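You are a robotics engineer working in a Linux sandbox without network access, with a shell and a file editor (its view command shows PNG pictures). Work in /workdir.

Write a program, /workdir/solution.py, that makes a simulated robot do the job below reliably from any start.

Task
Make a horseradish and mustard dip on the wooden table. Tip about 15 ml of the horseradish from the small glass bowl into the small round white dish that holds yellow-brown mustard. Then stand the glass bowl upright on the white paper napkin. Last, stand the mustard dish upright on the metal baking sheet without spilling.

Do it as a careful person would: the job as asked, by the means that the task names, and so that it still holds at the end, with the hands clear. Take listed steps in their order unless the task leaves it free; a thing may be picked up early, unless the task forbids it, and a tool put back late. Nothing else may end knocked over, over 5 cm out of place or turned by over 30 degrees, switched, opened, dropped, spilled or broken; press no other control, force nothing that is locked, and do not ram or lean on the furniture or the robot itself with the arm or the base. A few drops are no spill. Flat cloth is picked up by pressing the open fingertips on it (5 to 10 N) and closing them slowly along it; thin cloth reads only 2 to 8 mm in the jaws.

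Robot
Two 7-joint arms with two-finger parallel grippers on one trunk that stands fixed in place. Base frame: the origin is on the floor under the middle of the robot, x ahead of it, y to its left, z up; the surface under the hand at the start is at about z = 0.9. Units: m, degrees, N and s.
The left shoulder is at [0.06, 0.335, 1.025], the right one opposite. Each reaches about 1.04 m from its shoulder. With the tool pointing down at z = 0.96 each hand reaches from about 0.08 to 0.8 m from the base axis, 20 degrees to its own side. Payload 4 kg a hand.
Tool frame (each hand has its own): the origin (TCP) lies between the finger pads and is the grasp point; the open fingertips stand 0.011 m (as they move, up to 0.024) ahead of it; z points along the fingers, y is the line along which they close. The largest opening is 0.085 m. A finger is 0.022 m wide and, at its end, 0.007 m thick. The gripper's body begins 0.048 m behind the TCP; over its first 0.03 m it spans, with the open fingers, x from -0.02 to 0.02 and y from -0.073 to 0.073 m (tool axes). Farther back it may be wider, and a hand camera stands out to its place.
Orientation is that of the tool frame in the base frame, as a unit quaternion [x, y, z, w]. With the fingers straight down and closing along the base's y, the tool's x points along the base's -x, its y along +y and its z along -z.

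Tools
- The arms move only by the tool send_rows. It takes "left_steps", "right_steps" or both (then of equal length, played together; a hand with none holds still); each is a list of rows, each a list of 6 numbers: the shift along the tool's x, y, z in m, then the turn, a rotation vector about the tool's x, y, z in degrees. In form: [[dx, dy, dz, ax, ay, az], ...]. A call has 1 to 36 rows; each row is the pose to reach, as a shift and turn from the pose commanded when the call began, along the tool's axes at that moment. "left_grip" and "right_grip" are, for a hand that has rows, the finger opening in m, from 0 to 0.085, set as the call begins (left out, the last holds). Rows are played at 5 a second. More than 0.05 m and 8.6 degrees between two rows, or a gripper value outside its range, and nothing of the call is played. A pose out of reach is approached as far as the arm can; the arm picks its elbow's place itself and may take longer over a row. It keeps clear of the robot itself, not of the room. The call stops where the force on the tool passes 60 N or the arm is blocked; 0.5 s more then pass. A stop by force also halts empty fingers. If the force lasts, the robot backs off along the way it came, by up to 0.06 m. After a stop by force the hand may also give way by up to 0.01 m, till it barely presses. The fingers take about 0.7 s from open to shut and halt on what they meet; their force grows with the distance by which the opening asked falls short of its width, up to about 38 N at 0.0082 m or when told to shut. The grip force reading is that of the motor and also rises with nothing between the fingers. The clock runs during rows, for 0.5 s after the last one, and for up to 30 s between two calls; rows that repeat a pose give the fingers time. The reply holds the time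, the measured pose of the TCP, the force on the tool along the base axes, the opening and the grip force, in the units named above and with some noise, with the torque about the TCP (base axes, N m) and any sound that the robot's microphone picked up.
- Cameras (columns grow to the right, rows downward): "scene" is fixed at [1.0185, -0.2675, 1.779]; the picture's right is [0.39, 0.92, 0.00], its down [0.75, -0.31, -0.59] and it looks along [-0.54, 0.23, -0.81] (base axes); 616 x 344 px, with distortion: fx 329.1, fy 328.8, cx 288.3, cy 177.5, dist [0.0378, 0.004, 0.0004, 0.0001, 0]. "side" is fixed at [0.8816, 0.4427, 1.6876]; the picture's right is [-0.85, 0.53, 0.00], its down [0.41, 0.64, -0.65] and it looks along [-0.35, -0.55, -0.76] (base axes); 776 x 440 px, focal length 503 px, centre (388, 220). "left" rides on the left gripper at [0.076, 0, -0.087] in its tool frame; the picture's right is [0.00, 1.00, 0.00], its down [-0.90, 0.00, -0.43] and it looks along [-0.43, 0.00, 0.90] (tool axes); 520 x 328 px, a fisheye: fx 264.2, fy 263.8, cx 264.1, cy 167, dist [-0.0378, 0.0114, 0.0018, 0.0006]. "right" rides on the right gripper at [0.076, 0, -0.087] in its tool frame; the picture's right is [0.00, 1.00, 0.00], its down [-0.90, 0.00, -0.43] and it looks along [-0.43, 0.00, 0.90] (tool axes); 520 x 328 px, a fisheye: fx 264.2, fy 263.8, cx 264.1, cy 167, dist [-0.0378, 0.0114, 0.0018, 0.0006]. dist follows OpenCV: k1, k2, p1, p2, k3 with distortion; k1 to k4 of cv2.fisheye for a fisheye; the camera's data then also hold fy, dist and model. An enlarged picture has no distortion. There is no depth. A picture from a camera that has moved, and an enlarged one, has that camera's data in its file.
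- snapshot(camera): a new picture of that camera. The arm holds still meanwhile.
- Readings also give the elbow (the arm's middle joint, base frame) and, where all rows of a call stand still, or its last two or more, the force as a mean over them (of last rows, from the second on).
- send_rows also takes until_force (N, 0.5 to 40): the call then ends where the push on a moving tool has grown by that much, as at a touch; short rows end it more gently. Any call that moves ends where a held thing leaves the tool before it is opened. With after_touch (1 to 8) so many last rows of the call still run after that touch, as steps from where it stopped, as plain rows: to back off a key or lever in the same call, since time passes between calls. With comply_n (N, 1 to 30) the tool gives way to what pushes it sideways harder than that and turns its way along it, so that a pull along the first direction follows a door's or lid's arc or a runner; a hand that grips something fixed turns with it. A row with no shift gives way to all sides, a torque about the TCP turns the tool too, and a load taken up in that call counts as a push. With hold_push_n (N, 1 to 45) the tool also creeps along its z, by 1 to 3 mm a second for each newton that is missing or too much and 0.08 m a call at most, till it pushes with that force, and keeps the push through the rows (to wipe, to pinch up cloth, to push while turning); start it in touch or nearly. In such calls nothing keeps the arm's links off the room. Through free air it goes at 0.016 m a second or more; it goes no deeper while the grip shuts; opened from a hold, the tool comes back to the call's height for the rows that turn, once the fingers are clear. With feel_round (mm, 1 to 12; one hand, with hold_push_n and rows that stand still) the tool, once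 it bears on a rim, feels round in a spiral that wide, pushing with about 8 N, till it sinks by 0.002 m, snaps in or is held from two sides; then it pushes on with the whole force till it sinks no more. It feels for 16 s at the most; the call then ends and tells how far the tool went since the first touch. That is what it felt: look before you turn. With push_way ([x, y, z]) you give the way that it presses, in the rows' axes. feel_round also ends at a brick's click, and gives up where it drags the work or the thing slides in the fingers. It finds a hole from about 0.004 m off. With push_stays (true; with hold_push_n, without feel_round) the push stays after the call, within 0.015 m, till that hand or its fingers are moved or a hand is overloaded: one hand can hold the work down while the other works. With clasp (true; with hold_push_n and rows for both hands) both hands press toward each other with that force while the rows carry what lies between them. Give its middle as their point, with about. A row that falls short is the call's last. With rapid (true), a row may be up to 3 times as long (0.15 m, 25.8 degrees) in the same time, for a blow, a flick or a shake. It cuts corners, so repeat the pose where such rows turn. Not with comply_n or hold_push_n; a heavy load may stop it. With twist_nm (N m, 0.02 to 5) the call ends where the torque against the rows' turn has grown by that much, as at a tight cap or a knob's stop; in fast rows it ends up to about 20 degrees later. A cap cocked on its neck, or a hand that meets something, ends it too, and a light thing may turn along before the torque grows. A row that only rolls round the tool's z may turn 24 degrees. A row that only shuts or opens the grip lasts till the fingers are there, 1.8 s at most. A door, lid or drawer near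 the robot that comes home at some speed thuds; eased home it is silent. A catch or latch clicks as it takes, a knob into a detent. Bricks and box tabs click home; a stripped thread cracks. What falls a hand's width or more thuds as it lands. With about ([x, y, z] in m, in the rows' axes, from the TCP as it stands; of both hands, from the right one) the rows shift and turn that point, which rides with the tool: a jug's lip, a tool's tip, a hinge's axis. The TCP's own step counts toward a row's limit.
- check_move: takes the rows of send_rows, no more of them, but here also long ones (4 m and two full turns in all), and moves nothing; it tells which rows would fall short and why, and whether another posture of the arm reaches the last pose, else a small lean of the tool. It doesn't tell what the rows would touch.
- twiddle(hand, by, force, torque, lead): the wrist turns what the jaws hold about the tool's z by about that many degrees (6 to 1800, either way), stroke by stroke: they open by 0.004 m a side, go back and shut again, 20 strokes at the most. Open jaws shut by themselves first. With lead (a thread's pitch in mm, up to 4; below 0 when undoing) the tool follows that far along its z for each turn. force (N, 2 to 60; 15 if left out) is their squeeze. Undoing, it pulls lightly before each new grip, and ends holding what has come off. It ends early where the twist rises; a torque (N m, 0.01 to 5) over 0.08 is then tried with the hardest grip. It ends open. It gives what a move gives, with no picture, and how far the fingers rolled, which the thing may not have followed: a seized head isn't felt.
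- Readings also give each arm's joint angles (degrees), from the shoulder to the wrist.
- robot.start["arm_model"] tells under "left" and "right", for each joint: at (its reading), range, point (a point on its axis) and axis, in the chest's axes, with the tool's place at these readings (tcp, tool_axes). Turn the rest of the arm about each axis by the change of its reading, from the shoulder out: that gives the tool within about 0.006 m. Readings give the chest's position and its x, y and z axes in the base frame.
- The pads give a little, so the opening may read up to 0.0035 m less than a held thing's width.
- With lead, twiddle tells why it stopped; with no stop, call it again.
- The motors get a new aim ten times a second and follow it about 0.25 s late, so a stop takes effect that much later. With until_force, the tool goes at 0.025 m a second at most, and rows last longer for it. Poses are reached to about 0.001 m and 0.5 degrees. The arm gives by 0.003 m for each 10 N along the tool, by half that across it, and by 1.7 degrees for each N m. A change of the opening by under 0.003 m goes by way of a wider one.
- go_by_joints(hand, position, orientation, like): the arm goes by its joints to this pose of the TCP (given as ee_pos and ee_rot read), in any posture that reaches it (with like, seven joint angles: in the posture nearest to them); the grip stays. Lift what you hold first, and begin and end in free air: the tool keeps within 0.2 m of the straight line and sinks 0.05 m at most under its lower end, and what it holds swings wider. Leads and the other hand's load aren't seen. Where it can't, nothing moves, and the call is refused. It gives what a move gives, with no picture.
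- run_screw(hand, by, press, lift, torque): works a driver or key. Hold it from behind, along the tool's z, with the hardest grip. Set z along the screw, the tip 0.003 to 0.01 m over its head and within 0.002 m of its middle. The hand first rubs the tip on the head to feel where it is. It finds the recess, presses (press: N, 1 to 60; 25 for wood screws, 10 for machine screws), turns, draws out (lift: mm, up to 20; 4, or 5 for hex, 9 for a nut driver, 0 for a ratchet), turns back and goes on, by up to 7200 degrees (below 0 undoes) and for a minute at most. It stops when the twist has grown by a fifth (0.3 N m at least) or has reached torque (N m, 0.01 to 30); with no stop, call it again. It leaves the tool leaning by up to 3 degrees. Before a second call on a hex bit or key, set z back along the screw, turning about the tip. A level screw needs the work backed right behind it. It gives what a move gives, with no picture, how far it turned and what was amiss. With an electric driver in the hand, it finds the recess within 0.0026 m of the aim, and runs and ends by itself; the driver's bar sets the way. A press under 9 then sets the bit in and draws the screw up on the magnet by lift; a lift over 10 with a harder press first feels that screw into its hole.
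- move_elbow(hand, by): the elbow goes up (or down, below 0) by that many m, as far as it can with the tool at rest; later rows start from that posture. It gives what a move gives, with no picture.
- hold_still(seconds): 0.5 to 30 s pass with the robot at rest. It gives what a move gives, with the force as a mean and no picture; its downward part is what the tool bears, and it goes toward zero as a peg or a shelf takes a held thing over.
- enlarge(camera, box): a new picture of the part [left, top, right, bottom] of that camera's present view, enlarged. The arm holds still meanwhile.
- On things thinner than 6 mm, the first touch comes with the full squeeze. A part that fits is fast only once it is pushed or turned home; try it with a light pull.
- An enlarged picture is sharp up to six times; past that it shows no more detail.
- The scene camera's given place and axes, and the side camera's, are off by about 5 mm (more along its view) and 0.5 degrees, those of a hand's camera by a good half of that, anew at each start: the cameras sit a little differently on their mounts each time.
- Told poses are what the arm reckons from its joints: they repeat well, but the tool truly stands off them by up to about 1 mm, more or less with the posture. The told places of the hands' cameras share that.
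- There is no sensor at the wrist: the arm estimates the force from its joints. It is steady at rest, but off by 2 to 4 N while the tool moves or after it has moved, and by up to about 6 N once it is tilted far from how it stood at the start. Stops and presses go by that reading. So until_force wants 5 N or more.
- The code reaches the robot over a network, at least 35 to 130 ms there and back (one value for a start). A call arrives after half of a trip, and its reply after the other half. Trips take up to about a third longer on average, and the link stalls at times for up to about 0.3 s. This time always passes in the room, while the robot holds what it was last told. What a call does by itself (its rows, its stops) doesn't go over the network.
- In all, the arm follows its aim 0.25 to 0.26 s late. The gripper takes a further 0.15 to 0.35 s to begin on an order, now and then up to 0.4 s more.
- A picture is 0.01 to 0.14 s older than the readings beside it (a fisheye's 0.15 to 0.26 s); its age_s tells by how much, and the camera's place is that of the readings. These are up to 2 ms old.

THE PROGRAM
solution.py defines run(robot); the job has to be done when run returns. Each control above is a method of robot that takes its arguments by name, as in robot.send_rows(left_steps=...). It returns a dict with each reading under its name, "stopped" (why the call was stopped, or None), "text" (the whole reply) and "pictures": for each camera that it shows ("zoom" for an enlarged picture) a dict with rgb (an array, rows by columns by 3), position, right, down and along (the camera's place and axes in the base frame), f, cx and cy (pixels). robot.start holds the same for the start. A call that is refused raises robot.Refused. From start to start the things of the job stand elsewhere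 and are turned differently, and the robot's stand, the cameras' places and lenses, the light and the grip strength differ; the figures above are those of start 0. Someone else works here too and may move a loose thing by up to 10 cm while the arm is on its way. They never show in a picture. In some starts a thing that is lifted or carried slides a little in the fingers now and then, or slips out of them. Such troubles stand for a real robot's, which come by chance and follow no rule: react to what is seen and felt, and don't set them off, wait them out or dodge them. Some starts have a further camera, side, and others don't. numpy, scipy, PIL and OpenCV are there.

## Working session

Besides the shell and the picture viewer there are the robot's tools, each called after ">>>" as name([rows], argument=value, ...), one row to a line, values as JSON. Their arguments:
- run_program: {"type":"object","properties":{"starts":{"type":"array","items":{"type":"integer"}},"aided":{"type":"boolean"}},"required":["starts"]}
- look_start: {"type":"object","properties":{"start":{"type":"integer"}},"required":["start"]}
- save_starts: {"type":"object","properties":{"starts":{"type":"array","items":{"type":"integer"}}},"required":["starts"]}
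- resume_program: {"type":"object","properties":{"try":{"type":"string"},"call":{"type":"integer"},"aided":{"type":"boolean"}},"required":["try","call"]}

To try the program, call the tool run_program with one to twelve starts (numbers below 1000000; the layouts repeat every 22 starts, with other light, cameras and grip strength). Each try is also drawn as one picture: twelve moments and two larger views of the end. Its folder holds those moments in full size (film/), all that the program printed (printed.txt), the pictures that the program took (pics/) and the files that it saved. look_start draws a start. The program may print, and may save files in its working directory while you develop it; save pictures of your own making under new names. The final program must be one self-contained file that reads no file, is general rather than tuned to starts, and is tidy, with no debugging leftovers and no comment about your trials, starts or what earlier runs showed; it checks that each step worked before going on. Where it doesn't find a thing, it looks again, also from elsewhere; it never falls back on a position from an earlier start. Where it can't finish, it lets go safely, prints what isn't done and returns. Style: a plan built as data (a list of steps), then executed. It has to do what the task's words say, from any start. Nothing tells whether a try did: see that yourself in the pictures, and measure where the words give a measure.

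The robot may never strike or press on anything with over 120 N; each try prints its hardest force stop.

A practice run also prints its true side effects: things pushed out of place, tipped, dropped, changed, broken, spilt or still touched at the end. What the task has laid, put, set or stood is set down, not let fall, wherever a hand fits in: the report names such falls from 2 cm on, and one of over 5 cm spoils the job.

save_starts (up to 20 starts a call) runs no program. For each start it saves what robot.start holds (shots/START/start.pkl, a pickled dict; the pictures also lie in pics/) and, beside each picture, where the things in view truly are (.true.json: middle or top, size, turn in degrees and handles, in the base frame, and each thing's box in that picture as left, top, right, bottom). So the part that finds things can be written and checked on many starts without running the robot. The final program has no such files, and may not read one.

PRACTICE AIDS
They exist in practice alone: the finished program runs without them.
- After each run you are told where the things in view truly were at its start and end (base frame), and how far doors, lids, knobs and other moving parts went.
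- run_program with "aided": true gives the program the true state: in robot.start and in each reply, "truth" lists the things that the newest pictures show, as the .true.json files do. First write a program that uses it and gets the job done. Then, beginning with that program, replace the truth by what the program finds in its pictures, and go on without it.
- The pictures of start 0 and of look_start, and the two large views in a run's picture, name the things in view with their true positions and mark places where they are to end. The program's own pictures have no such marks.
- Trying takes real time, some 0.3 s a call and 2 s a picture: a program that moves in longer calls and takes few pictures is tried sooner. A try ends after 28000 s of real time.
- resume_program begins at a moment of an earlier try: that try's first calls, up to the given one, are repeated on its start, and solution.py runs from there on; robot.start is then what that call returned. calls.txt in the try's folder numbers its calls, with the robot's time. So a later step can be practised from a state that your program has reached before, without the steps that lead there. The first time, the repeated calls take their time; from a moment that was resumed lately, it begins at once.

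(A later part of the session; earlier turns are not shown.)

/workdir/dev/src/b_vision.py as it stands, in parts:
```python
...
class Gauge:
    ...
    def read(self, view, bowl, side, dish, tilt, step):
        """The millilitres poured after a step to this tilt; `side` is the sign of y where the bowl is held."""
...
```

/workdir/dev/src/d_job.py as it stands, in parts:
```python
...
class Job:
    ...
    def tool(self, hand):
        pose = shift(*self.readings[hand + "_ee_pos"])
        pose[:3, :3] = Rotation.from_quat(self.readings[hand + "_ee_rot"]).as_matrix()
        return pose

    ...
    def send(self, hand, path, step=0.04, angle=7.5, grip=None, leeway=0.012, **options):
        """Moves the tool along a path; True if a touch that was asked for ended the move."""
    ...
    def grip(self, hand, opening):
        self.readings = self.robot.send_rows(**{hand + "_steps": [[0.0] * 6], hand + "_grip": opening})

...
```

```bash
cd /workdir; cat dev/src/d_job.py
```

```text
# ---------------------------------------------------------------- the job

OPENING = 0.024
STRAIN_MAX = 25.0
CARRY_KEYS = 13
ENOUGH = 0.8 * DOSE

# What a hand holds; the tool's pose in its frame now and at first; what turns the camera's reading into that pose;
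# and the opening of the fingers at first.
Hold = namedtuple("Hold", "name hand grasp first bias width")


def rows_of(start, poses):
    local = np.linalg.inv(start) @ poses
    return np.c_[local[:, :3, 3], Rotation.from_matrix(local[:, :3, :3]).as_rotvec(degrees=True)].tolist()


class Job:
    """The robot, what it knows of the table, and the steps of the plan."""

    def __init__(self, robot):
        self.robot, self.readings = robot, robot.start
        self.arms = {hand: Arm(robot.start, hand) for hand in HANDS}
        self.fixed_cameras = [camera for camera in robot.start["pictures"] if camera not in HANDS]
        self.bare = np.zeros(GRID.shape[:2], bool)
        self.places = {}
        self.spots = {"napkin": np.zeros((1, 2))}
        self.parked = {}
        self.away = set(HANDS)
        self.hold = None
        self.askew = set()
        self.poured = 0.0
        self.first_views = [self.view(camera, picture) for camera, picture in robot.start["pictures"].items()]

    # ---- moving

    def tool(self, hand):
        pose = shift(*self.readings[hand + "_ee_pos"])
        pose[:3, :3] = Rotation.from_quat(self.readings[hand + "_ee_rot"]).as_matrix()
        return pose

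    def joints(self, hand):
        return np.radians(self.readings[hand + "_joint angles"])

    def send(self, hand, path, step=0.04, angle=7.5, grip=None, leeway=0.012, **options):
        """Moves the tool along a path; True if a touch that was asked for ended the move."""
        poses = resample(np.r_[[self.tool(hand)], path], step, angle)
        if grip is not None:
            options[hand + "_grip"] = grip
        for part in np.array_split(poses, len(poses) // 35 + 1):
            rows = rows_of(self.tool(hand), part)
            self.readings = self.robot.send_rows(**{hand + "_steps": rows + rows[-1:]}, **options)
            stopped = self.readings["stopped"]
            if self.hold and (self.readings[hand + "_width"] < 0.001 or "left the tool" in (stopped or "")):
                self.lose_hold()
            if stopped and "until_force" in options:
                return True
            if stopped or np.linalg.norm((self.tool(hand) - part[-1])[:3, 3]) > leeway:
                raise Failed(f"the {hand} arm didn't get through: {stopped or 'it fell short'}")
        return False

    def bring(self, path, step=0.02, angle=4.5, **options):
        """Moves the held vessel along a path of its own poses."""
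        return self.send(self.hold.hand, np.asarray(path) @ self.hold.grasp, step, angle, **options)

    def grip(self, hand, opening):
        self.readings = self.robot.send_rows(**{hand + "_steps": [[0.0] * 6], hand + "_grip": opening})

    def travel(self, moves):
        """Takes an empty hand up and, by its joints, to the beginning of the first move that it can get to."""
        for move in moves:
            hand, top = move.hand, move.path[0]
            if within(self.tool(hand), top, 0.003, 2):
                return move
            if self.tool(hand)[2, 3] < TABLE + HIGH - 0.02:
                self.send(hand, [self.arms[hand].raised(self.tool(hand))], leeway=0.08)
            try:
                self.readings = self.robot.go_by_joints(
                    hand=hand, position=top[:3, 3].tolist(), like=np.degrees(move.posture).tolist(),
                    orientation=Rotation.from_matrix(top[:3, :3]).as_quat().tolist())
            except self.robot.Refused:
                continue
            if self.readings["stopped"]:
                raise Failed(f"the {hand} arm didn't get through: {self.readings['stopped']}")
            return move
        raise Failed("the arm found no way over the table")

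    def park(self, hand):
        moves = self.arms[hand].arrivals([Move(hand, np.eye(4), PARKED[hand][None])])
        self.travel(sorted(moves, key=lambda move: np.abs(move.posture - self.joints(hand)).sum()))
        self.parked[hand] = self.joints(hand)
        self.away.discard(hand)

    def held_pose(self):
        return self.tool(self.hold.hand) @ np.linalg.inv(self.hold.grasp)

    def levelled(self, lift):
        """The held vessel's pose where it is, but level and at this height over the table."""
        held = self.held_pose()
        return standing(VESSELS[self.hold.name], held[:2, 3], heading(held), lift)

    def lose_hold(self):
        name, hand, xy = self.hold.name, self.hold.hand, self.held_pose()[:2, 3]
        self.places[name] = Sighting(xy, 0.0, 0.0)
        self.askew.add(name)
        self.release(hand)
        self.find_again(name, hand)
        raise Failed(f"the {name} slipped out of the fingers")

    # ---- planning

    def ground(self, taken=None):
        """The table as last seen, without the vessel that is to be carried."""
        heights = np.where(self.bare, 0.0, TALL)
        for name, place in self.places.items():
            if name in VESSELS:
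                heights[distance_to(place.xy) < VESSELS[name].radius + 0.02] = 0.0
            elif name == "napkin":
                heights[outside_of(FLATS[name], place) < 0.015] = 0.0
        heights = ndimage.median_filter(heights, 3)
        if "sheet" in self.spots:
            heights[KDTree(self.free_spots("sheet")).query(GRID)[0] < 0.07] = 0.02
        for name in VESSELS.keys() & self.places.keys() - {taken}:
            heights[distance_to(self.places[name].xy) < VESSELS[name].radius] = VESSELS[name].height + 0.02
        return Ground(heights)

    def rank(self, options, ground):
        """First moves, the best first; `options` maps a hand to its first moves and the legs after them."""
        found = []
        for hand, (first, *legs) in options.items():
            other, = set(HANDS) - {hand}
            obstacles = self.arms[other].balls(self.parked[other])
            found += ranked(self.arms[hand], self.joints(hand), first, legs, ground, obstacles)
        return [move for cost, move in sorted(found, key=lambda pair: pair[0]) if cost < STRAIN_MAX]

    def beginnings(self, hand, moves):
        """The moves as begun from high up, and those close to the hand also as begun from where it is."""
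        moves, tool = list(moves), self.tool(hand)
        direct = [move._replace(path=np.r_[[tool], move.path], posture=self.joints(hand))
                  for move in moves if within(tool, move.path[0], 0.11, 65)]
        return self.arms[hand].arrivals(moves) + direct

    def set_out(self, options, ground):
        """Sends the better placed hand to the beginning of its best move, with the other hand out of the way."""
        moves = self.rank(options, ground)
        if not moves:
            raise Failed("no arm can reach it")
        hand = moves[0].hand
        for other in self.away - {hand}:
            self.park(other)
        self.away.add(hand)
        return self.travel([move for move in moves if move.hand == hand])

    def free_spots(self, flat):
        """Where a vessel can stand on a flat thing as that lies now, the best spot first."""
        place = self.places[flat]
        return place.xy + self.spots[flat] @ turn("z", -place.yaw)[:2, :2]

    def goal(self, flat):
        return self.free_spots(flat)[0]

    def legs(self, name, flat, ground):
        """What a hand has yet to do with a vessel, as legs for the planner."""
        pouring = name == "bowl" and self.poured < ENOUGH
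        pour = [pour_leg(self.places["dish"].xy, ground)] if pouring else []
        return pour + [stand_leg(VESSELS[name], self.goal(flat), ground)]

    def carry_on(self, flat):
        """Carries the held vessel to where its next leg takes it, by the best way that the arm can follow."""
        name, hand, grasp, *_ = self.hold
        ground = self.ground(name)
        leg, *legs = self.legs(name, flat, ground)
        here = Move(hand, grasp, self.tool(hand)[None], self.joints(hand))
        for move in self.rank({hand: [leg(here), *legs]}, ground)[:12]:
            verdict = self.robot.check_move(**{hand + "_steps": rows_of(self.tool(hand), move.path)})
            if "fall short" not in verdict["text"]:
                self.send(hand, move.path[:CARRY_KEYS], 0.02, 4.5)
                return move
        self.put_aside()
        raise Failed(f"the arm can't take the {name} there as it is held")

    # ---- looking

    def view(self, camera, picture, masked=None):
        hidden = [self.arms[hand].balls(self.joints(hand)) for hand in HANDS if hand != camera]
        if self.hold:
            hidden.append([[*apply(self.held_pose(), [[0, 0, -0.02]])[0], 0.043]])
        if masked:
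            hidden.append([[*self.places[masked].xy, TABLE + VESSELS[masked].height / 2, VESSELS[masked].radius]])
        view = View(picture, np.concatenate(hidden))
        self.bare |= view.from_above(np.float32((view.pale < 0.57) & (np.abs(view.tint) < 0.1)), 0.0) > 0.7
        return view

    def look(self, camera, masked=None):
        return self.view(camera, self.robot.snapshot(camera=camera)["pictures"][camera], masked)

    def look_round(self, masked=None):
        return [self.look(camera, masked) for camera in self.fixed_cameras]

    def area(self, name, xy, reach):
        """The cells round xy where a thing can be: a vessel isn't where the other one stands."""
        others = VESSELS.keys() & self.places.keys() - {name} if name in VESSELS else ()
        clear = [distance_to(self.places[other].xy) > 0.05 for other in others]
        return np.all([REACHABLE, distance_to(xy) < reach, *clear], axis=0)

    def sight(self, name, views, reach=0.16):
        """Where the views show a thing, within reach of where it was last seen; None if they don't."""
        sighting = spot(views, name, self.area(name, self.places[name].xy, reach) if name in self.places else REACHABLE)
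        return sighting if sighting.score > SEEN else None

    def sight_rim(self, name, view, xy):
        """Where a hand's camera shows the rim of a vessel anywhere round xy; None if it doesn't."""
        fit = search_rim(view, VESSELS[name], self.area(name, xy, 0.18))
        return fit if fit.score > RIM_FOUND else None

    def find(self, name, views=()):
        """Finds a thing with the fixed cameras, and if need be with a hand's from over several parts of the table."""
        sighting = self.sight(name, views or self.look_round())
        last = [self.places[name].xy] if name in self.places else []
        for xy in last + list(itertools.product((0.42, 0.66), (0.0, 0.28, -0.28))):
            if sighting:
                break
            if self.hold:
                self.put_aside(self.places[self.hold.name].xy)
            view = self.look(self.visit(xy, range(0, 360, 45)))
            if last and name in VESSELS:
                sighting = self.sight_rim(name, view, xy)
            sighting = sighting or self.sight(name, [view, *self.look_round()], reach=1.0)
        if not sighting:
            raise Failed(f"the {name} wasn't found")
        self.places[name] = sighting

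    def find_again(self, name, hand):
        """Finds a vessel that isn't where it was: from where the hand is, or else with the hand out of the way."""
        sighting = self.sight_rim(name, self.look(hand), self.places[name].xy)
        if sighting:
            self.places[name] = sighting
        else:
            self.park(hand)
            self.find(name)

    def visit(self, xy, yaws):
        """Takes a hand to where its camera looks down on xy, and tells which."""
        options = {hand: [arm.arrivals([Move(hand, np.eye(4), overhead(xy, yaw)[None]) for yaw in yaws])]
                   for hand, arm in self.arms.items()}
        return self.set_out(options, self.ground()).hand

    def measure(self, name, view, floor=0.0):
        """Where a hand's camera shows the rim of a standing vessel; None if it doesn't."""
        rough = self.sight(name, [view])
        fits = [fit_standing(view, VESSELS[name], self.places[name].xy, 0.045, floor)]
        fits += [fit_standing(view, VESSELS[name], rough.xy, 0.024, floor)] if rough else []
        best = max(fits, key=lambda fit: fit.score)
        return best if best.score > RIM_SEEN else None

    def check_hold(self):
        """Looks at the held vessel and takes note of how it now sits in the fingers."""
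        name, hand, grasp, _, bias, _ = self.hold
        view = self.look(hand)
        seen = fit_held(view, VESSELS[name], self.tool(hand), np.linalg.inv(bias) @ grasp, 0.08)
        self.hold = self.hold._replace(grasp=bias @ seen)
        return view

    def secure(self):
        """Puts the level vessel down if it has slid so far that it needs a new grip."""
        name, hand, grasp, first, _, width = self.hold
        slide = np.linalg.norm((first - grasp)[:3, 3])
        if slide > 0.55 * VESSELS[name].depth or self.readings[hand + "_width"] < width - 0.0011:
            self.put_aside()
            raise Failed(f"the {name} has slid in the fingers")

    def recheck(self, flat, view, masked=None):
        """Looks whether a flat thing still lies where it did."""
        before = self.places[flat]
        now = self.sight(flat, [view])
        if not now:
            now = self.sight(flat, self.look_round(masked))
            if not now or np.linalg.norm(now.xy - before.xy) < 0.03:
                return
        self.places[flat] = now._replace(yaw=before.yaw + (now.yaw - before.yaw + 90) % 180 - 90)

    # ---- handling

    def take(self, name, flat):
        """Pinches a vessel by its wall and lifts it, unless it is held already."""
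        if not self.hold:
            ground, xy = self.ground(name), self.places[name].xy
            options = {hand: [self.beginnings(hand, pick_moves(hand, VESSELS[name], xy, GRASPS[name])),
                              *self.legs(name, flat, ground)] for hand in HANDS}
            move = self.set_out(options, ground)
            self.close_on(name, move, self.approach(name, move))
            self.bring([self.levelled(CARRY)], step=0.008, angle=3)
            self.check_hold()
        self.secure()

    def approach(self, name, move):
        """Brings the open fingers over the vessel's wall, looking on the way; gives the vessel's pose."""
        vessel, planned, views = VESSELS[name], self.places[name].xy, []
        yaw = heading(move.path[-1] @ np.linalg.inv(move.grasp))
        pose = standing(vessel, planned, yaw)
        for stop in (backed_off, lambda closed: shift(z=0.045) @ closed):
            self.send(move.hand, [stop(pose @ move.grasp)], step=0.03, grip=OPENING)
            views.append(self.look(move.hand))
            seen = self.measure(name, views[-1])
            if not seen:
                self.find_again(name, move.hand)
                raise Failed(f"the {name} wasn't where it had been seen")
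            self.places[name] = seen
            if np.linalg.norm(seen.xy - planned) > 0.04:
                raise Failed(f"the {name} has been moved")
            pose = fit_leaning(views, vessel, seen.xy) if name in self.askew else standing(vessel, seen.xy, 0)
            pose = pose @ turn("z", yaw)
        return pose

    def close_on(self, name, move, pose):
        """Lowers the fingers on either side of the wall and shuts them, if they got deep enough."""
        vessel, hand, closed = VESSELS[name], move.hand, pose @ move.grasp
        self.send(hand, pose @ shift(z=[0.035, vessel.depth + 0.008]) @ move.grasp, step=0.02)
        touched = self.send(hand, [closed], step=0.004, until_force=9)
        short = max(self.tool(hand)[2, 3] - closed[2, 3], 0.0) if touched else 0.0
        if short < 0.45 * vessel.depth:
            self.grip(hand, 0.0)
        width, grasp = self.readings[hand + "_width"], shift(z=short) @ move.grasp
        if not 0.002 < width < 0.012:
            self.askew.add(name)
            self.release(hand)
            self.find_again(name, hand)
            raise Failed(f"the fingers missed the wall of the {name}")
        seen = fit_held(self.look(hand), vessel, self.tool(hand), grasp, 0.0)
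        self.hold = Hold(name, hand, grasp, grasp, grasp @ np.linalg.inv(seen), width)

    def release(self, hand):
        self.hold = None
        self.grip(hand, OPENING)
        tool = self.tool(hand)
        self.send(hand, [shift(z=0.035) @ tool], step=0.01)
        self.send(hand, [backed_off(tool)], leeway=0.05)

    def set_down(self, floor):
        """Lowers the held vessel, level, until it stands, and lets go."""
        name, hand, grasp, first, *_ = self.hold
        down = self.levelled(floor)
        lowest = shift(z=min(first[2, 3] - grasp[2, 3], 0) - 0.008) @ down
        self.bring([shift(z=0.010) @ down], step=0.008)
        for force in (5, 8):
            self.bring([lowest], step=0.0012, until_force=force)
            if self.held_pose()[2, 3] < down[2, 3] + 0.004:
                break
        self.places[name] = Sighting(down[:2, 3], 0.0, 0.0)
        self.askew.discard(name)
        self.release(hand)

    def put_aside(self, near=None):
        """Stands the held vessel on the free bit of table that is nearest to it, or to the given place."""
        vessel, held = VESSELS[self.hold.name], self.held_pose()
        room = ndimage.distance_transform_edt(self.ground(self.hold.name).heights < 0.02) * CELL
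        distances = np.where(room > 0.03, distance_to(held[:2, 3] if near is None else near), 1.0)
        xy = GRID[np.unravel_index(distances.argmin(), room.shape)]
        self.bring([self.levelled(CARRY), standing(vessel, xy, heading(held), CARRY)], leeway=0.05)
        self.set_down(0.0)

    # ---- the steps of the plan

    def survey(self):
        for hand in HANDS:
            self.park(hand)
        views, self.first_views = self.first_views + self.look_round(), []
        for name in SCORERS:
            self.find(name, views)

    def pour(self):
        if self.poured >= ENOUGH:
            return
        self.take("bowl", "napkin")
        way = self.carry_on("napkin").way
        self.check_hold()
        self.secure()
        xy, views = self.places["dish"].xy, []
        try:
            self.bring(tipped(xy, way, np.linspace(0, TILT_LOOK, 13)))
            views.append(self.check_hold())
            seen = self.measure("dish", views[-1])
            if seen and np.linalg.norm(seen.xy - xy) < 0.035:
                xy, self.places["dish"] = seen.xy, seen
                self.dose(xy, way)
        finally:
            self.right_up(xy, way)
        if self.poured < ENOUGH:
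            self.find("dish", [*views, self.check_hold(), *self.look_round()])
            raise Failed("the dish wasn't under the bowl's lip")

    def dose(self, xy, way):
        """Tilts the bowl on, a little at a time, until enough has left it or the dish is no longer there."""
        tilt, gauge = TILT_LOOK, Gauge()
        while tilt < TILT_MAX and self.poured < DOSE:
            step = 4 if tilt < 84 else 1 if tilt < 88 else 0.5
            tilt += step
            self.bring([tipped(xy, way, tilt)], angle=1.0)
            view = self.check_hold()
            bowl, side = self.held_pose() @ self.hold.bias, np.sign(self.hold.grasp[1, 3])
            self.poured = gauge.read(view, bowl, side, standing(VESSELS["dish"], xy, 0), tilt, step)
            if fit_standing(view, VESSELS["dish"], xy, 0.009).score < RIM_SEEN:
                break

    def right_up(self, xy, way):
        """Tilts the bowl back, quickly at first, and all the way over the dish, which catches the drips."""
        if not self.hold:
            return
        tilts = np.arange(TILT_MAX + 1)
        tilt = tilts[np.linalg.norm(tipped(xy, way, tilts) - self.held_pose(), axis=(1, 2)).argmin()]
        for stop, angle in ((TILT_LOOK, 7), (TILT_LOOK / 2, 3), (0, 3)):
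            if tilt > stop:
                self.bring(tipped(xy, way, np.linspace(tilt, stop, 7)), angle=angle)
                self.readings = self.robot.hold_still(seconds=2)
                self.check_hold()
                tilt = stop

    def find_room(self):
        """Looks at the sheet from above for the spot that is farthest from its rim and from what lies on it."""
        before = self.places["sheet"]
        view = self.look(self.visit(before.xy, (before.yaw - 90, before.yaw + 90)))
        place = self.sight("sheet", [view])
        if not place or np.linalg.norm(place.xy - before.xy) > 0.04:
            self.find("sheet")
            raise Failed("the sheet wasn't where it had been seen")
        plain = view.from_above(np.float32(np.linalg.norm(view.edges, axis=-1) < 0.4), FLATS["sheet"].floor) > 0.5
        room = ndimage.distance_transform_edt(plain & (outside_of(FLATS["sheet"], place) < -0.015)) * CELL
        merit = room - 0.02 * (GRID[..., 0] + distance_to(self.places["dish"].xy))
        cell = np.unravel_index(merit.argmax(), room.shape)
        if room[cell] < VESSELS["dish"].radius:
            raise Failed("no room for the dish was found on the sheet")
        clearings, _ = ndimage.label(room >= min(0.055, room[cell]))
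        spots = np.r_[[GRID[cell]], GRID[clearings == clearings[cell]]]
        self.places["sheet"], self.spots["sheet"] = place, (spots - place.xy) @ turn("z", place.yaw)[:2, :2]

    def stand(self, name, flat):
        self.take(name, flat)
        for _ in range(4):
            goal = self.goal(flat)
            hand = self.carry_on(flat).hand
            self.recheck(flat, self.check_hold())
            if np.linalg.norm(self.goal(flat) - goal) < 0.015:
                break
        self.set_down(FLATS[flat].floor)
        seen = self.measure(name, self.look(hand), FLATS[flat].floor)
        if not seen:
            raise Failed(f"the {name} isn't standing where it was put")
        self.places[name] = seen
        self.recheck(flat, self.look(hand, masked=name), masked=name)
        if on_grid(outside_of(FLATS[flat], self.places[flat]), seen.xy[None])[0] > -VESSELS[name].foot:
            raise Failed(f"the {name} isn't all on the {flat}")

    def withdraw(self):
        if self.hold:
            self.put_aside()
        for hand in sorted(self.away):
            self.park(hand)


Step = namedtuple("Step", "what action arguments")
PLAN = [
    Step("find the bowl, the dish, the napkin and the sheet", Job.survey, ()),
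    Step("tip about 15 ml of horseradish into the mustard dish", Job.pour, ()),
    Step("stand the glass bowl on the napkin", Job.stand, ("bowl", "napkin")),
    Step("find a free spot on the baking sheet", Job.find_room, ()),
    Step("stand the mustard dish on the baking sheet", Job.stand, ("dish", "sheet")),
]
LAST = Step("let go and take the hands away", Job.withdraw, ())
ATTEMPTS = 10


def carry_out(job, step):
    """Tries a step until it has worked, telling what went wrong each time; False if it never does."""
    for _ in range(ATTEMPTS):
        try:
            step.action(job, *step.arguments)
            return True
        except Exception as trouble:
            print(f"{step.what}: {trouble}")
    return False


def run(robot):
    job = Job(robot)
    undone = list(itertools.dropwhile(lambda step: carry_out(job, step), PLAN))
    if not carry_out(job, LAST):
        undone.append(LAST)
    if undone:
        print("Not done: " + "; ".join(step.what for step in undone))
```

```bash
cd /workdir; python - <<'E'
p='dev/src/d_job.py'
s=open(p).read()
old='''        touched = self.send(hand, [closed], step=0.004, until_force=9)
        short = max(self.tool(hand)[2, 3] - closed[2, 3], 0.0) if touched else 0.0
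        if short < 0.45 * vessel.depth:
            self.grip(hand, 0.0)
'''
new='''        unloaded = self.readings[hand + "_ft_force"][2]
        for _ in range(3):
            touched = self.send(hand, [closed], step=0.004, until_force=9)
            short = max(self.tool(hand)[2, 3] - closed[2, 3], 0.0) if touched else 0.0
            if short < 0.45 * vessel.depth:
                self.grip(hand, 0.0)
                break
            if self.readings[hand + "_ft_force"][2] > unloaded + 4:
                break
'''
assert old in s
open(p,'w').write(s.replace(old,new))
E
dev/mk.sh; cat dev/src/a_head.py; cat dev/fin.py; ls runs | tail -30
```

```text
built
"""Tip 15 ml of horseradish into the mustard dish, stand the glass bowl on the napkin and the dish on the sheet."""
import itertools
from collections import namedtuple
from functools import cached_property

import cv2
import numpy as np
from scipy import ndimage, sparse
from scipy.optimize import minimize
from scipy.sparse.csgraph import dijkstra
from scipy.spatial import KDTree
from scipy.spatial.transform import Rotation, Slerp

DOSE = 15.0
TABLE = 0.900
HANDS = ("left", "right")

# Outer radius, radius at which the rim's edge shows, height, radius of the foot, outward slope of the wall
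# in degrees, and depth of the pinch.
Vessel = namedtuple("Vessel", "radius rim height foot slope depth")
VESSELS = {"bowl": Vessel(0.045, 0.044, 0.046, 0.026, 10.0, 0.019),
           "dish": Vessel(0.042, 0.0425, 0.031, 0.036, 2.0, 0.016)}
WALL = 0.004
# Length, width, and height of the surface on which a vessel stands.
Flat = namedtuple("Flat", "length width floor")
FLATS = {"napkin": Flat(0.15, 0.12, 0.001), "sheet": Flat(0.39, 0.27, 0.004)}


class Failed(Exception):
    """An attempt at a step went wrong."""


# ---------------------------------------------------------------- poses: 4 x 4 matrices, or stacks of them

def shift(x=0.0, y=0.0, z=0.0):
    offset = np.stack(np.broadcast_arrays(x, y, z), -1)
    pose = np.tile(np.eye(4), offset.shape[:-1] + (1, 1))
    pose[..., :3, 3] = offset
    return pose


def turn(axis, degrees):
    i, j = {"x": (1, 2), "y": (2, 0), "z": (0, 1)}[axis]
    c, s = np.cos(np.radians(degrees)), np.sin(np.radians(degrees))
    pose = np.tile(np.eye(4), np.shape(degrees) + (1, 1))
    pose[..., i, i], pose[..., i, j], pose[..., j, i], pose[..., j, j] = c, -s, s, c
    return pose


def apply(pose, points):
    return np.asarray(points) @ np.swapaxes(pose[..., :3, :3], -1, -2) + pose[..., None, :3, 3]


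def heading(pose):
    """The turn of a pose about the vertical, read from its y axis."""
    return np.degrees(np.arctan2(-pose[0, 1], pose[1, 1]))


def within(pose, other, distance, degrees):
    cosine = (np.sum(pose[:3, :3] * other[:3, :3]) - 1) / 2
    return np.linalg.norm((pose - other)[:3, 3]) < distance and cosine > np.cos(np.radians(degrees))


def circle(radius, count=90):
    angle = np.linspace(0, 2 * np.pi, count, endpoint=False)
    return np.c_[radius * np.cos(angle), radius * np.sin(angle), np.zeros(count)]


def ramp(value, zero, one):
    return np.clip((value - zero) / (one - zero), 0.0, 1.0)


def resample(poses, step, angle):
    """Poses along a path, after its first, at most `step` m and `angle` degrees apart; gentle at both ends."""
    rotations = Rotation.from_matrix(poses[:, :3, :3])
    lengths = np.maximum(np.linalg.norm(np.diff(poses[:, :3, 3], axis=0), axis=1) / step,
                         np.degrees((rotations[:-1].inv() * rotations[1:]).magnitude()) / angle)
    along = np.r_[0, np.cumsum(lengths + 1e-6)]
    paces = np.r_[0.5, np.ones(int(along[-1])), 0.5]
    at = np.minimum(np.cumsum(paces) / paces.sum() * along[-1], along[-1])
    result = shift(*(np.interp(at, along, poses[:, k, 3]) for k in range(3)))
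    result[:, :3, :3] = Slerp(along, rotations)(at).as_matrix()
    return result

# fin.py RUNPREFIX: rectified dish before / after the pour and bowl at the end, from the program's own pictures
from gl import *
import json
def cams(d):
    out=[]
    for f in sorted(glob.glob(d+'/pics/*.json')):
        if f.endswith('true.json') or not any(h in f[-11:] for h in HANDS): continue
        c={k:(np.array(v) if isinstance(v,list) else v) for k,v in json.load(open(f)).items()}; c['file']=f[:-5]+'.png'; out.append(c)
    return out
def load(c): c['rgb']=cv2.imread(c['file'])[...,::-1].copy(); return c
def top(c,xy,z,half=50,n=.6):
    x,y=np.mgrid[-half:half:n,-half:half:n]/1000
    return cv2.remap(c['rgb'],project(c,np.dstack([x+xy[0],y+xy[1],0*x+TABLE+z])),None,cv2.INTER_LINEAR)
def aim(c,z=.93): return (c['position']+c['along']*(z-c['position'][2])/c['along'][2])[:2]
ims=[]
for d in sorted(glob.glob(f'/workdir/runs/{sys.argv[1]}*')):
    C=cams(d); e=load(C[-1]); v=View(e); f=search_rim(v,VESSELS['dish'],distance_to(aim(e))<.1)
    b=None
    for c in C[::-1][1:]:
        if c['position'][2]>1.2 and b is None: b=0; continue
        if b==0 and c['position'][2]<1.2: b=load(c); break
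    g=search_rim(View(b),VESSELS['bowl'],distance_to(aim(b))<.1)
    im=np.vstack([top(e,f.xy,.022),top(b,g.xy,.03,55,.66)]).copy(); cv2.putText(im,d[-3:],(4,14),0,.5,(255,0,255),1); ims.append(im)
save('sheet.png',grid(ims,6))
086_start216
086_start219
086_start220
086_start221
087_start205
087_start206
087_start207
087_start208
087_start210
087_start211
087_start213
087_start215
087_start216
087_start219
087_start220
087_start221
088_start300
088_start301
088_start302
088_start303
088_start304
088_start305
088_start306
088_start307
088_start308
088_start309
088_start310
088_start311
089_start309
090_start309
```

```bash
cd /workdir; cat dev/src/b_vision.py
```

```text
# ---------------------------------------------------------------- seeing

CELL = 0.004
SEEN = 0.55
RIM_SEEN = 0.25
RIM_FOUND = 0.36
LEAN_SEEN = 9.5
GRID = np.stack(np.meshgrid(np.arange(0.10, 1.05, CELL), np.arange(-0.70, 0.70, CELL), indexing="ij"), -1)
REACHABLE = (GRID[..., 0] > 0.2) & (GRID[..., 0] < 0.9) & (np.abs(GRID[..., 1]) < 0.58)

Sighting = namedtuple("Sighting", "xy yaw score")


def project(camera, points):
    """Pixel positions of points in the base frame; far outside the picture for points behind the camera."""
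    offset = np.asarray(points, float) - camera["position"]
    x, y, z = (offset @ camera[axis] for axis in ("right", "down", "along"))
    behind = z < 0.01
    z = np.maximum(z, 0.01)
    k = camera.get("dist")
    if camera.get("model") == "fisheye":
        radius = np.hypot(x, y) + 1e-9
        t = np.arctan2(radius, z)
        scale = t * np.polyval([k[3], k[2], k[1], k[0], 1.0], t * t) / radius
        a, b = x * scale, y * scale
        behind |= t > 1.05
    else:
        a, b = x / z, y / z
        r2 = a * a + b * b
        behind |= r2 > 2.5
        if k is not None:
            scale = np.polyval([k[4], k[1], k[0], 1.0], r2)
            a, b = (a * scale + 2 * k[2] * a * b + k[3] * (r2 + 2 * a * a),
                    b * scale + 2 * k[3] * a * b + k[2] * (r2 + 2 * b * b))
    pixels = np.stack([camera["cx"] + camera["f"] * a, camera["cy"] + camera.get("fy", camera["f"]) * b], -1)
    return np.where(behind[..., None], -1e3, pixels).astype(np.float32)


class View:
    """A picture, its colours measured against the wood of the table, and the parts that the robot hides."""

    def __init__(self, camera, hidden_by=()):
        self.camera = camera
        self.log = np.log(cv2.GaussianBlur(camera["rgb"].astype(np.float32), (0, 0), 0.6) + 4)
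        red, green, blue = cv2.split(self.log)
        warmth = red - blue
        wood = (warmth > 0.8) & (green > 3.9)
        wood = wood if wood.sum() > 500 else warmth >= np.percentile(warmth, 90)
        self.pale = np.median(warmth[wood]) - warmth
        self.tint = red - green - np.median((red - green)[wood]) + 0.285 * self.pale
        self.light = green - np.median(green[wood])
        self.shown = (self.light > -1.0).astype(np.float32)
        for *centre, radius in hidden_by:
            distance = np.linalg.norm(centre - camera["position"])
            if distance > 1.5 * radius:
                pixel = project(camera, centre).round().astype(int)
                cv2.circle(self.shown, tuple(map(int, pixel)), int(camera["f"] * radius / distance), 0, -1)

    @cached_property
    def edges(self):
        """Edge direction as cosine and sine of the doubled angle, shortened where the edge is faint."""
        dx, dy = (cv2.Sobel(self.log, -1, *order, scale=1 / 8) for order in ((1, 0), (0, 1)))
        xx, yy, xy = (cv2.GaussianBlur(product.mean(-1), (0, 0), 0.8) for product in (dx * dx, dy * dy, dx * dy))
        return np.dstack([xx - yy, 2 * xy]) / (xx + yy + 0.04 ** 2)[..., None]

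    def sample(self, image, points):
        return cv2.remap(image, project(self.camera, points), None, cv2.INTER_LINEAR, borderValue=0)

    def from_above(self, image, height):
        """What is shown of an image, laid out on the grid at a height over the table."""
        return self.sample(image * self.shown, np.dstack([GRID, np.full(GRID.shape[:2], TABLE + height)]))

    def mean(self, image, height, kernels):
        """For each kernel: the mean of the image round each cell, and the share of the kernel that is shown."""
        layers = np.dstack([self.from_above(image, height), self.from_above(np.float32(1), height)])
        for kernel in kernels:
            total, shown = cv2.split(cv2.filter2D(layers, -1, kernel / kernel.sum(), borderType=cv2.BORDER_CONSTANT))
            yield total / np.maximum(shown, 0.02), shown

    def surround(self, image, height, kernel):
        """The image round each cell: the second highest of eight sectors of the kernel."""
        x, y = np.indices(kernel.shape) - kernel.shape[0] // 2
        sector = np.floor(np.arctan2(y, x) / (np.pi / 4) + 0.5) % 8
        means = self.mean(image, height, [kernel * (sector == k) for k in range(8)])
        return np.sort([np.where(shown > 0.3, mean, 0.0) for mean, shown in means], axis=0)[-2]


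def kernel_axes(reach):
    count = int(reach / CELL) + 1
    return np.mgrid[-count:count + 1, -count:count + 1] * CELL


def band(distance, inner, outer):
    return np.float32(ramp(distance - outer, CELL / 2, -CELL / 2) * ramp(distance - inner, -CELL / 2, CELL / 2))


def ring(inner, outer):
    return band(np.hypot(*kernel_axes(outer)), inner, outer)


def frame(flat, yaw, inner, outer):
    """The band from `inner` to `outer` outside the edge of a turned rectangle."""
    x, y = kernel_axes(np.hypot(flat.length, flat.width) / 2 + 2 * max(outer, 0))
    c, s = np.cos(np.radians(yaw)), np.sin(np.radians(yaw))
    outside = np.maximum(np.abs(c * x + s * y) - flat.length / 2, np.abs(c * y - s * x) - flat.width / 2)
    return band(outside, inner, outer)


def bowl_scores(view):
    """A cream lump that is paler and brighter than all round it."""
    cream = ramp(view.pale, 0.3, 0.45) * ramp(view.pale, 1.0, 0.85) * ramp(view.light, -0.2, 0.0)
    (share, shown), = view.mean(cream, 0.018, [ring(-1, 0.024)])
    (lump, _), = view.mean(view.pale + view.light, 0.018, [ring(-1, 0.024)])
    contrast = lump - view.surround(view.pale + view.light, 0.018, ring(0.036, 0.05))
    yield 0.0, ramp(share, 0.6, 0.95) * ramp(shown, 0.4, 0.8) * (ramp(contrast, 0.1, 0.5) + 0.1 * contrast.clip(0))


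def dish_scores(view):
    """A white rim with something yellow inside and little white outside."""
    white = ramp(view.pale, 0.55, 0.8)
    (rim, shown), = view.mean(white, 0.031, [ring(0.033, 0.040)])
    (filling, _), = view.mean(ramp(view.pale, 0.75, 0.5), 0.016, [ring(-1, 0.016)])
    (outside, _), = view.mean(white, 0.022, [ring(0.052, 0.066)])
    yield 0.0, ramp(rim, 0.5, 1.0) * ramp(shown, 0.4, 0.8) * ramp(filling, 0.1, 0.6) * ramp(outside, 0.7, 0.25)


def flat_scores(view, flat, image, height, yaws):
    """A rectangle of a known size that is filled by the image, with none of it outside."""
    for yaw in yaws:
        kernels = frame(flat, yaw, -1, -0.004), frame(flat, yaw, -0.02, -0.004), frame(flat, yaw, 0.004, 0.02)
        (inside, shown), (border, _), (outside, around) = view.mean(image, height, kernels)
        yield yaw, (ramp(inside, 0.7, 0.95) * ramp(border - outside, 0.3, 1.0)
                    * ramp(shown, 0.2, 0.5) * (0.8 + 0.2 * shown) * ramp(around, 0.2, 0.5))


def napkin_scores(view):
    white = ramp(view.pale, 0.65, 0.85) * ramp(view.light, -0.25, 0.0)
    return flat_scores(view, FLATS["napkin"], white, 0.0, range(0, 180, 10))


def sheet_scores(view):
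    return flat_scores(view, FLATS["sheet"], ramp(view.pale, 0.5, 0.7), 0.016, range(-90, 90, 5))


SCORERS = {"bowl": bowl_scores, "dish": dish_scores, "napkin": napkin_scores, "sheet": sheet_scores}


def spot(views, name, allowed=REACHABLE):
    """The place of a thing on which the pictures agree best, as the clearest of them shows it."""
    maps = []
    for view in views:
        yaws, scores = zip(*SCORERS[name](view))
        maps.append((np.max(scores, axis=0) * allowed, np.array(yaws)[np.argmax(scores, axis=0)], view))
    slack = np.ones((9, 9), np.uint8)
    votes = sum(cv2.dilate(scores ** 2, slack) for scores, *_ in maps)
    agreed = cv2.dilate((votes == votes.max()).astype(np.uint8), slack)
    scores, yaws, _ = max(maps, key=lambda found: (found[0] * agreed).max() - 0.3 * found[2].camera["position"][2])
    cell = np.unravel_index((scores * agreed).argmax(), scores.shape)
    return Sighting(GRID[cell], float(yaws[cell]), float(scores[cell]))


def circle_match(view, radius, poses, count=90):
    """How well the picture's edges follow a circle, for each of its poses."""
    pixels = project(view.camera, apply(poses, circle(radius, count)))
    x, y = np.moveaxis(np.roll(pixels, 1, axis=1) - np.roll(pixels, -1, axis=1), -1, 0)
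    cos, sin = cv2.split(cv2.remap(view.edges, pixels, None, cv2.INTER_LINEAR, borderValue=0))
    return ((cos * (y * y - x * x) - sin * 2 * x * y) / (x * x + y * y + 1e-6)).mean(1)


def rim_match(view, vessel, poses):
    """How well the picture's edges follow the vessel's rim, and end at it, for each of the poses."""
    return circle_match(view, vessel.rim, poses) - 0.5 * circle_match(view, vessel.rim + WALL, poses)


def best_fit(score, axes):
    """The parameters with the highest score: searched over the given values, then refined."""
    trials = np.stack(np.meshgrid(*axes), -1).reshape(-1, len(axes))
    first = trials[score(trials).argmax()]
    simplex = np.r_[[first], first + np.diag([axis[1] - axis[0] for axis in axes]) / 2]
    result = minimize(lambda trial: -score(trial[None])[0], first, method="Nelder-Mead",
                      options={"initial_simplex": simplex, "maxfev": 40 * len(axes)})
    return result.x, -result.fun


def best_path(scores, jumps):
    """One column for each row of the scores, with the highest sum less the cost of the jumps between columns."""
    total, origins = scores[0], []
    for row in scores[1:]:
        origins.append((total - jumps).argmax(1))
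        total = row + (total - jumps).max(1)
    path = [total.argmax()]
    for origin in reversed(origins):
        path.append(origin[path[-1]])
    return path[::-1]


def fit_standing(view, vessel, xy, reach, floor=0.0):
    """The place near xy where the picture shows the vessel's rim level and at its full height."""
    def score(offsets):
        return rim_match(view, vessel, standing(vessel, xy + offsets, 0, floor))

    steps = np.arange(-reach, reach + 1e-6, 0.0015)
    offset, match = best_fit(score, (steps, steps))
    return Sighting(xy + offset, 0.0, match)


def search_rim(view, vessel, allowed):
    """The place among the allowed cells where the picture shows the vessel's rim best, whatever it stands on."""
    cells = GRID[allowed]
    matches = rim_match(view, vessel, standing(vessel, cells, 0))
    fits = [fit_standing(view, vessel, xy, 0.003) for xy in cells[np.argsort(matches)[-12:]]]
    return max(fits, key=lambda fit: fit.score)


def fit_leaning(views, vessel, xy):
    """The pose of a vessel near xy that may rest with one side of its foot on something."""
    def poses(trials):
        lean = Rotation.from_rotvec(np.c_[trials[:, 2:], np.zeros(len(trials))], degrees=True)
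        lift = vessel.foot * np.sin(lean.magnitude()) - vessel.height * (1 - np.cos(lean.magnitude()))
        result = standing(vessel, xy + trials[:, :2], 0, lift + 0.002)
        result[:, :3, :3] = lean.as_matrix()
        return result

    def score(trials):
        rims = poses(trials)
        matches = [circle_match(view, radius, rims, 48) for view in views for radius in (vessel.rim, vessel.rim - WALL)]
        return np.mean(matches, axis=0) - 0.001 * np.linalg.norm(trials[:, 2:], axis=1)

    steps, leans = np.r_[-16:17:2] / 1000, np.r_[-24:25:6.0]
    best, _ = best_fit(score, (steps, steps, leans, leans))
    return poses(best[None])[0] if np.linalg.norm(best[2:]) > LEAN_SEEN else standing(vessel, xy, 0)


def fit_held(view, vessel, tool, grasp, margin):
    """The tool's pose in the frame of the held vessel; as before, unless a slide fits better by the margin."""
    def score(slides):
        poses = tool @ shift(*slides.T) @ np.linalg.inv(grasp)
        return rim_match(view, vessel, poses) - np.linalg.norm(slides * [8, 12, 8], axis=1)

    slide, match = best_fit(score, (np.r_[-12:13:2] / 1000, np.r_[-3:4:3] / 1000, np.r_[-8:21:2] / 1000))
    return grasp @ shift(*-slide) if match > max(score(np.zeros((1, 3)))[0] + margin, RIM_SEEN) else grasp


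class Gauge:
    """Tells how much paste has left the tipped bowl, by what the hand's camera shows from one picture to the next.

    Two estimates are blended: how far the paste's outline has drawn back toward the lip, and how far the bowl has
    been tilted on since paste first showed over the dish. The steeper the bowl is by then, the more falls at once.
    """

    FULL_AREA, AREA_PER_ML = 1325.0, 31.0
    DOLLOP_TILTS, DOLLOPS = (93.0, 98.0), (3.5, 8.6)
    ML_PER_DEGREE, SURELY_OUT = 3.8, 12.6
    ANGLES = np.radians(np.arange(-92, 41, 4))
    RADII = np.arange(4, 44, 0.5)
    RAYS = (np.c_[np.cos(ANGLES), np.sin(ANGLES), 0 * ANGLES][:, None] * RADII[:, None] + [-24, 8, 0]) / 1000
    MOUTH = np.array([circle(radius) for radius in 0.036 * np.sqrt(np.linspace(0.02, 1, 30))])

    def __init__(self):
        self.outline = np.full((len(self.ANGLES), 1), 38.0)
        self.mouth = None
        self.by_outline = self.by_tilt = 0.0

    def trace(self, view, points):
        """Follows the paste's far edge: along each ray, the radius in mm where its smooth, even colour ends."""
        red, _, blue = cv2.split(view.sample(view.camera["rgb"], points))
        glare = cv2.GaussianBlur(cv2.dilate(np.float32((blue > 200) | (red > 250)), np.ones((3, 7))), (0, 0), 1)
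        colours = [cv2.GaussianBlur(view.sample(image, points), (0, 0), 0.8)
                   for image in (view.pale, view.tint, view.light)]
        inner = (self.RADII > 0.35 * self.outline) & (self.RADII < np.maximum(self.outline - 8, 12))
        inner &= glare <= max(np.percentile(glare[inner], 10), 0.1)
        inner &= colours[0] <= np.percentile(colours[0][inner], 80)
        pale, tint, light = (colour - np.median(colour[inner]) for colour in colours)
        unlike = np.hypot(np.maximum(pale - 0.3 * light.clip(0), -pale / 2) / 0.13,
                          np.maximum(tint, -tint / 1.5) / 0.03)
        paste = ramp(unlike, 1.4, 0.6) * ramp(light, -1.2, -0.8) * (1 - glare) + 0.7 * glare
        slope = sum((np.gradient(colour, axis=1) / usual) ** 2 for colour, usual in zip(colours, (0.04, 0.015, 0.06)))
        edge = slope / (1 + slope) * (1 - glare)
        growth = self.RADII - self.outline
        unlikely = 0.6 * (growth - 1).clip(0) + 0.15 * (-growth - 3).clip(0)
        scores = np.cumsum(paste - 0.5 - 0.5 * edge, 1) / 2 + 2 * edge - unlikely
        self.outline = self.RADII[best_path(scores, 156 * (1 - self.RADII / self.RADII[:, None]) ** 2), None]

    def stirred(self, view, dish):
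        """Whether something new shows in the mouth of the dish."""
        before, self.mouth = self.mouth, cv2.blur(view.sample(view.pale, apply(dish, self.MOUTH)), (3, 3))
        change = self.mouth - (self.mouth if before is None else before)
        return ramp(np.abs(change - np.median(change)), 0.15, 0.35).mean() > 0.06

    def read(self, view, bowl, side, dish, tilt, step):
        """The millilitres poured after a step to this tilt; `side` is the sign of y where the bowl is held."""
        self.trace(view, apply(bowl, self.RAYS * [1, side, 1]))
        area = (self.outline ** 2).sum() / 2 * (self.ANGLES[1] - self.ANGLES[0])
        before, self.by_outline = self.by_outline, (self.FULL_AREA - area) / self.AREA_PER_ML
        moving = self.by_outline > before + 0.5
        if self.by_tilt > 0:
            self.by_tilt = min(self.by_tilt + self.ML_PER_DEGREE * step, np.inf if moving else self.by_outline)
        if (self.stirred(view, dish) and moving and step <= 1) or self.by_outline > self.SURELY_OUT:
            self.by_tilt = max(self.by_tilt, np.interp(tilt, self.DOLLOP_TILTS, self.DOLLOPS))
        return self.by_tilt + np.clip(self.by_outline - self.by_tilt, -12, 5) / 3 if self.by_tilt > 0 else 0.0
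```

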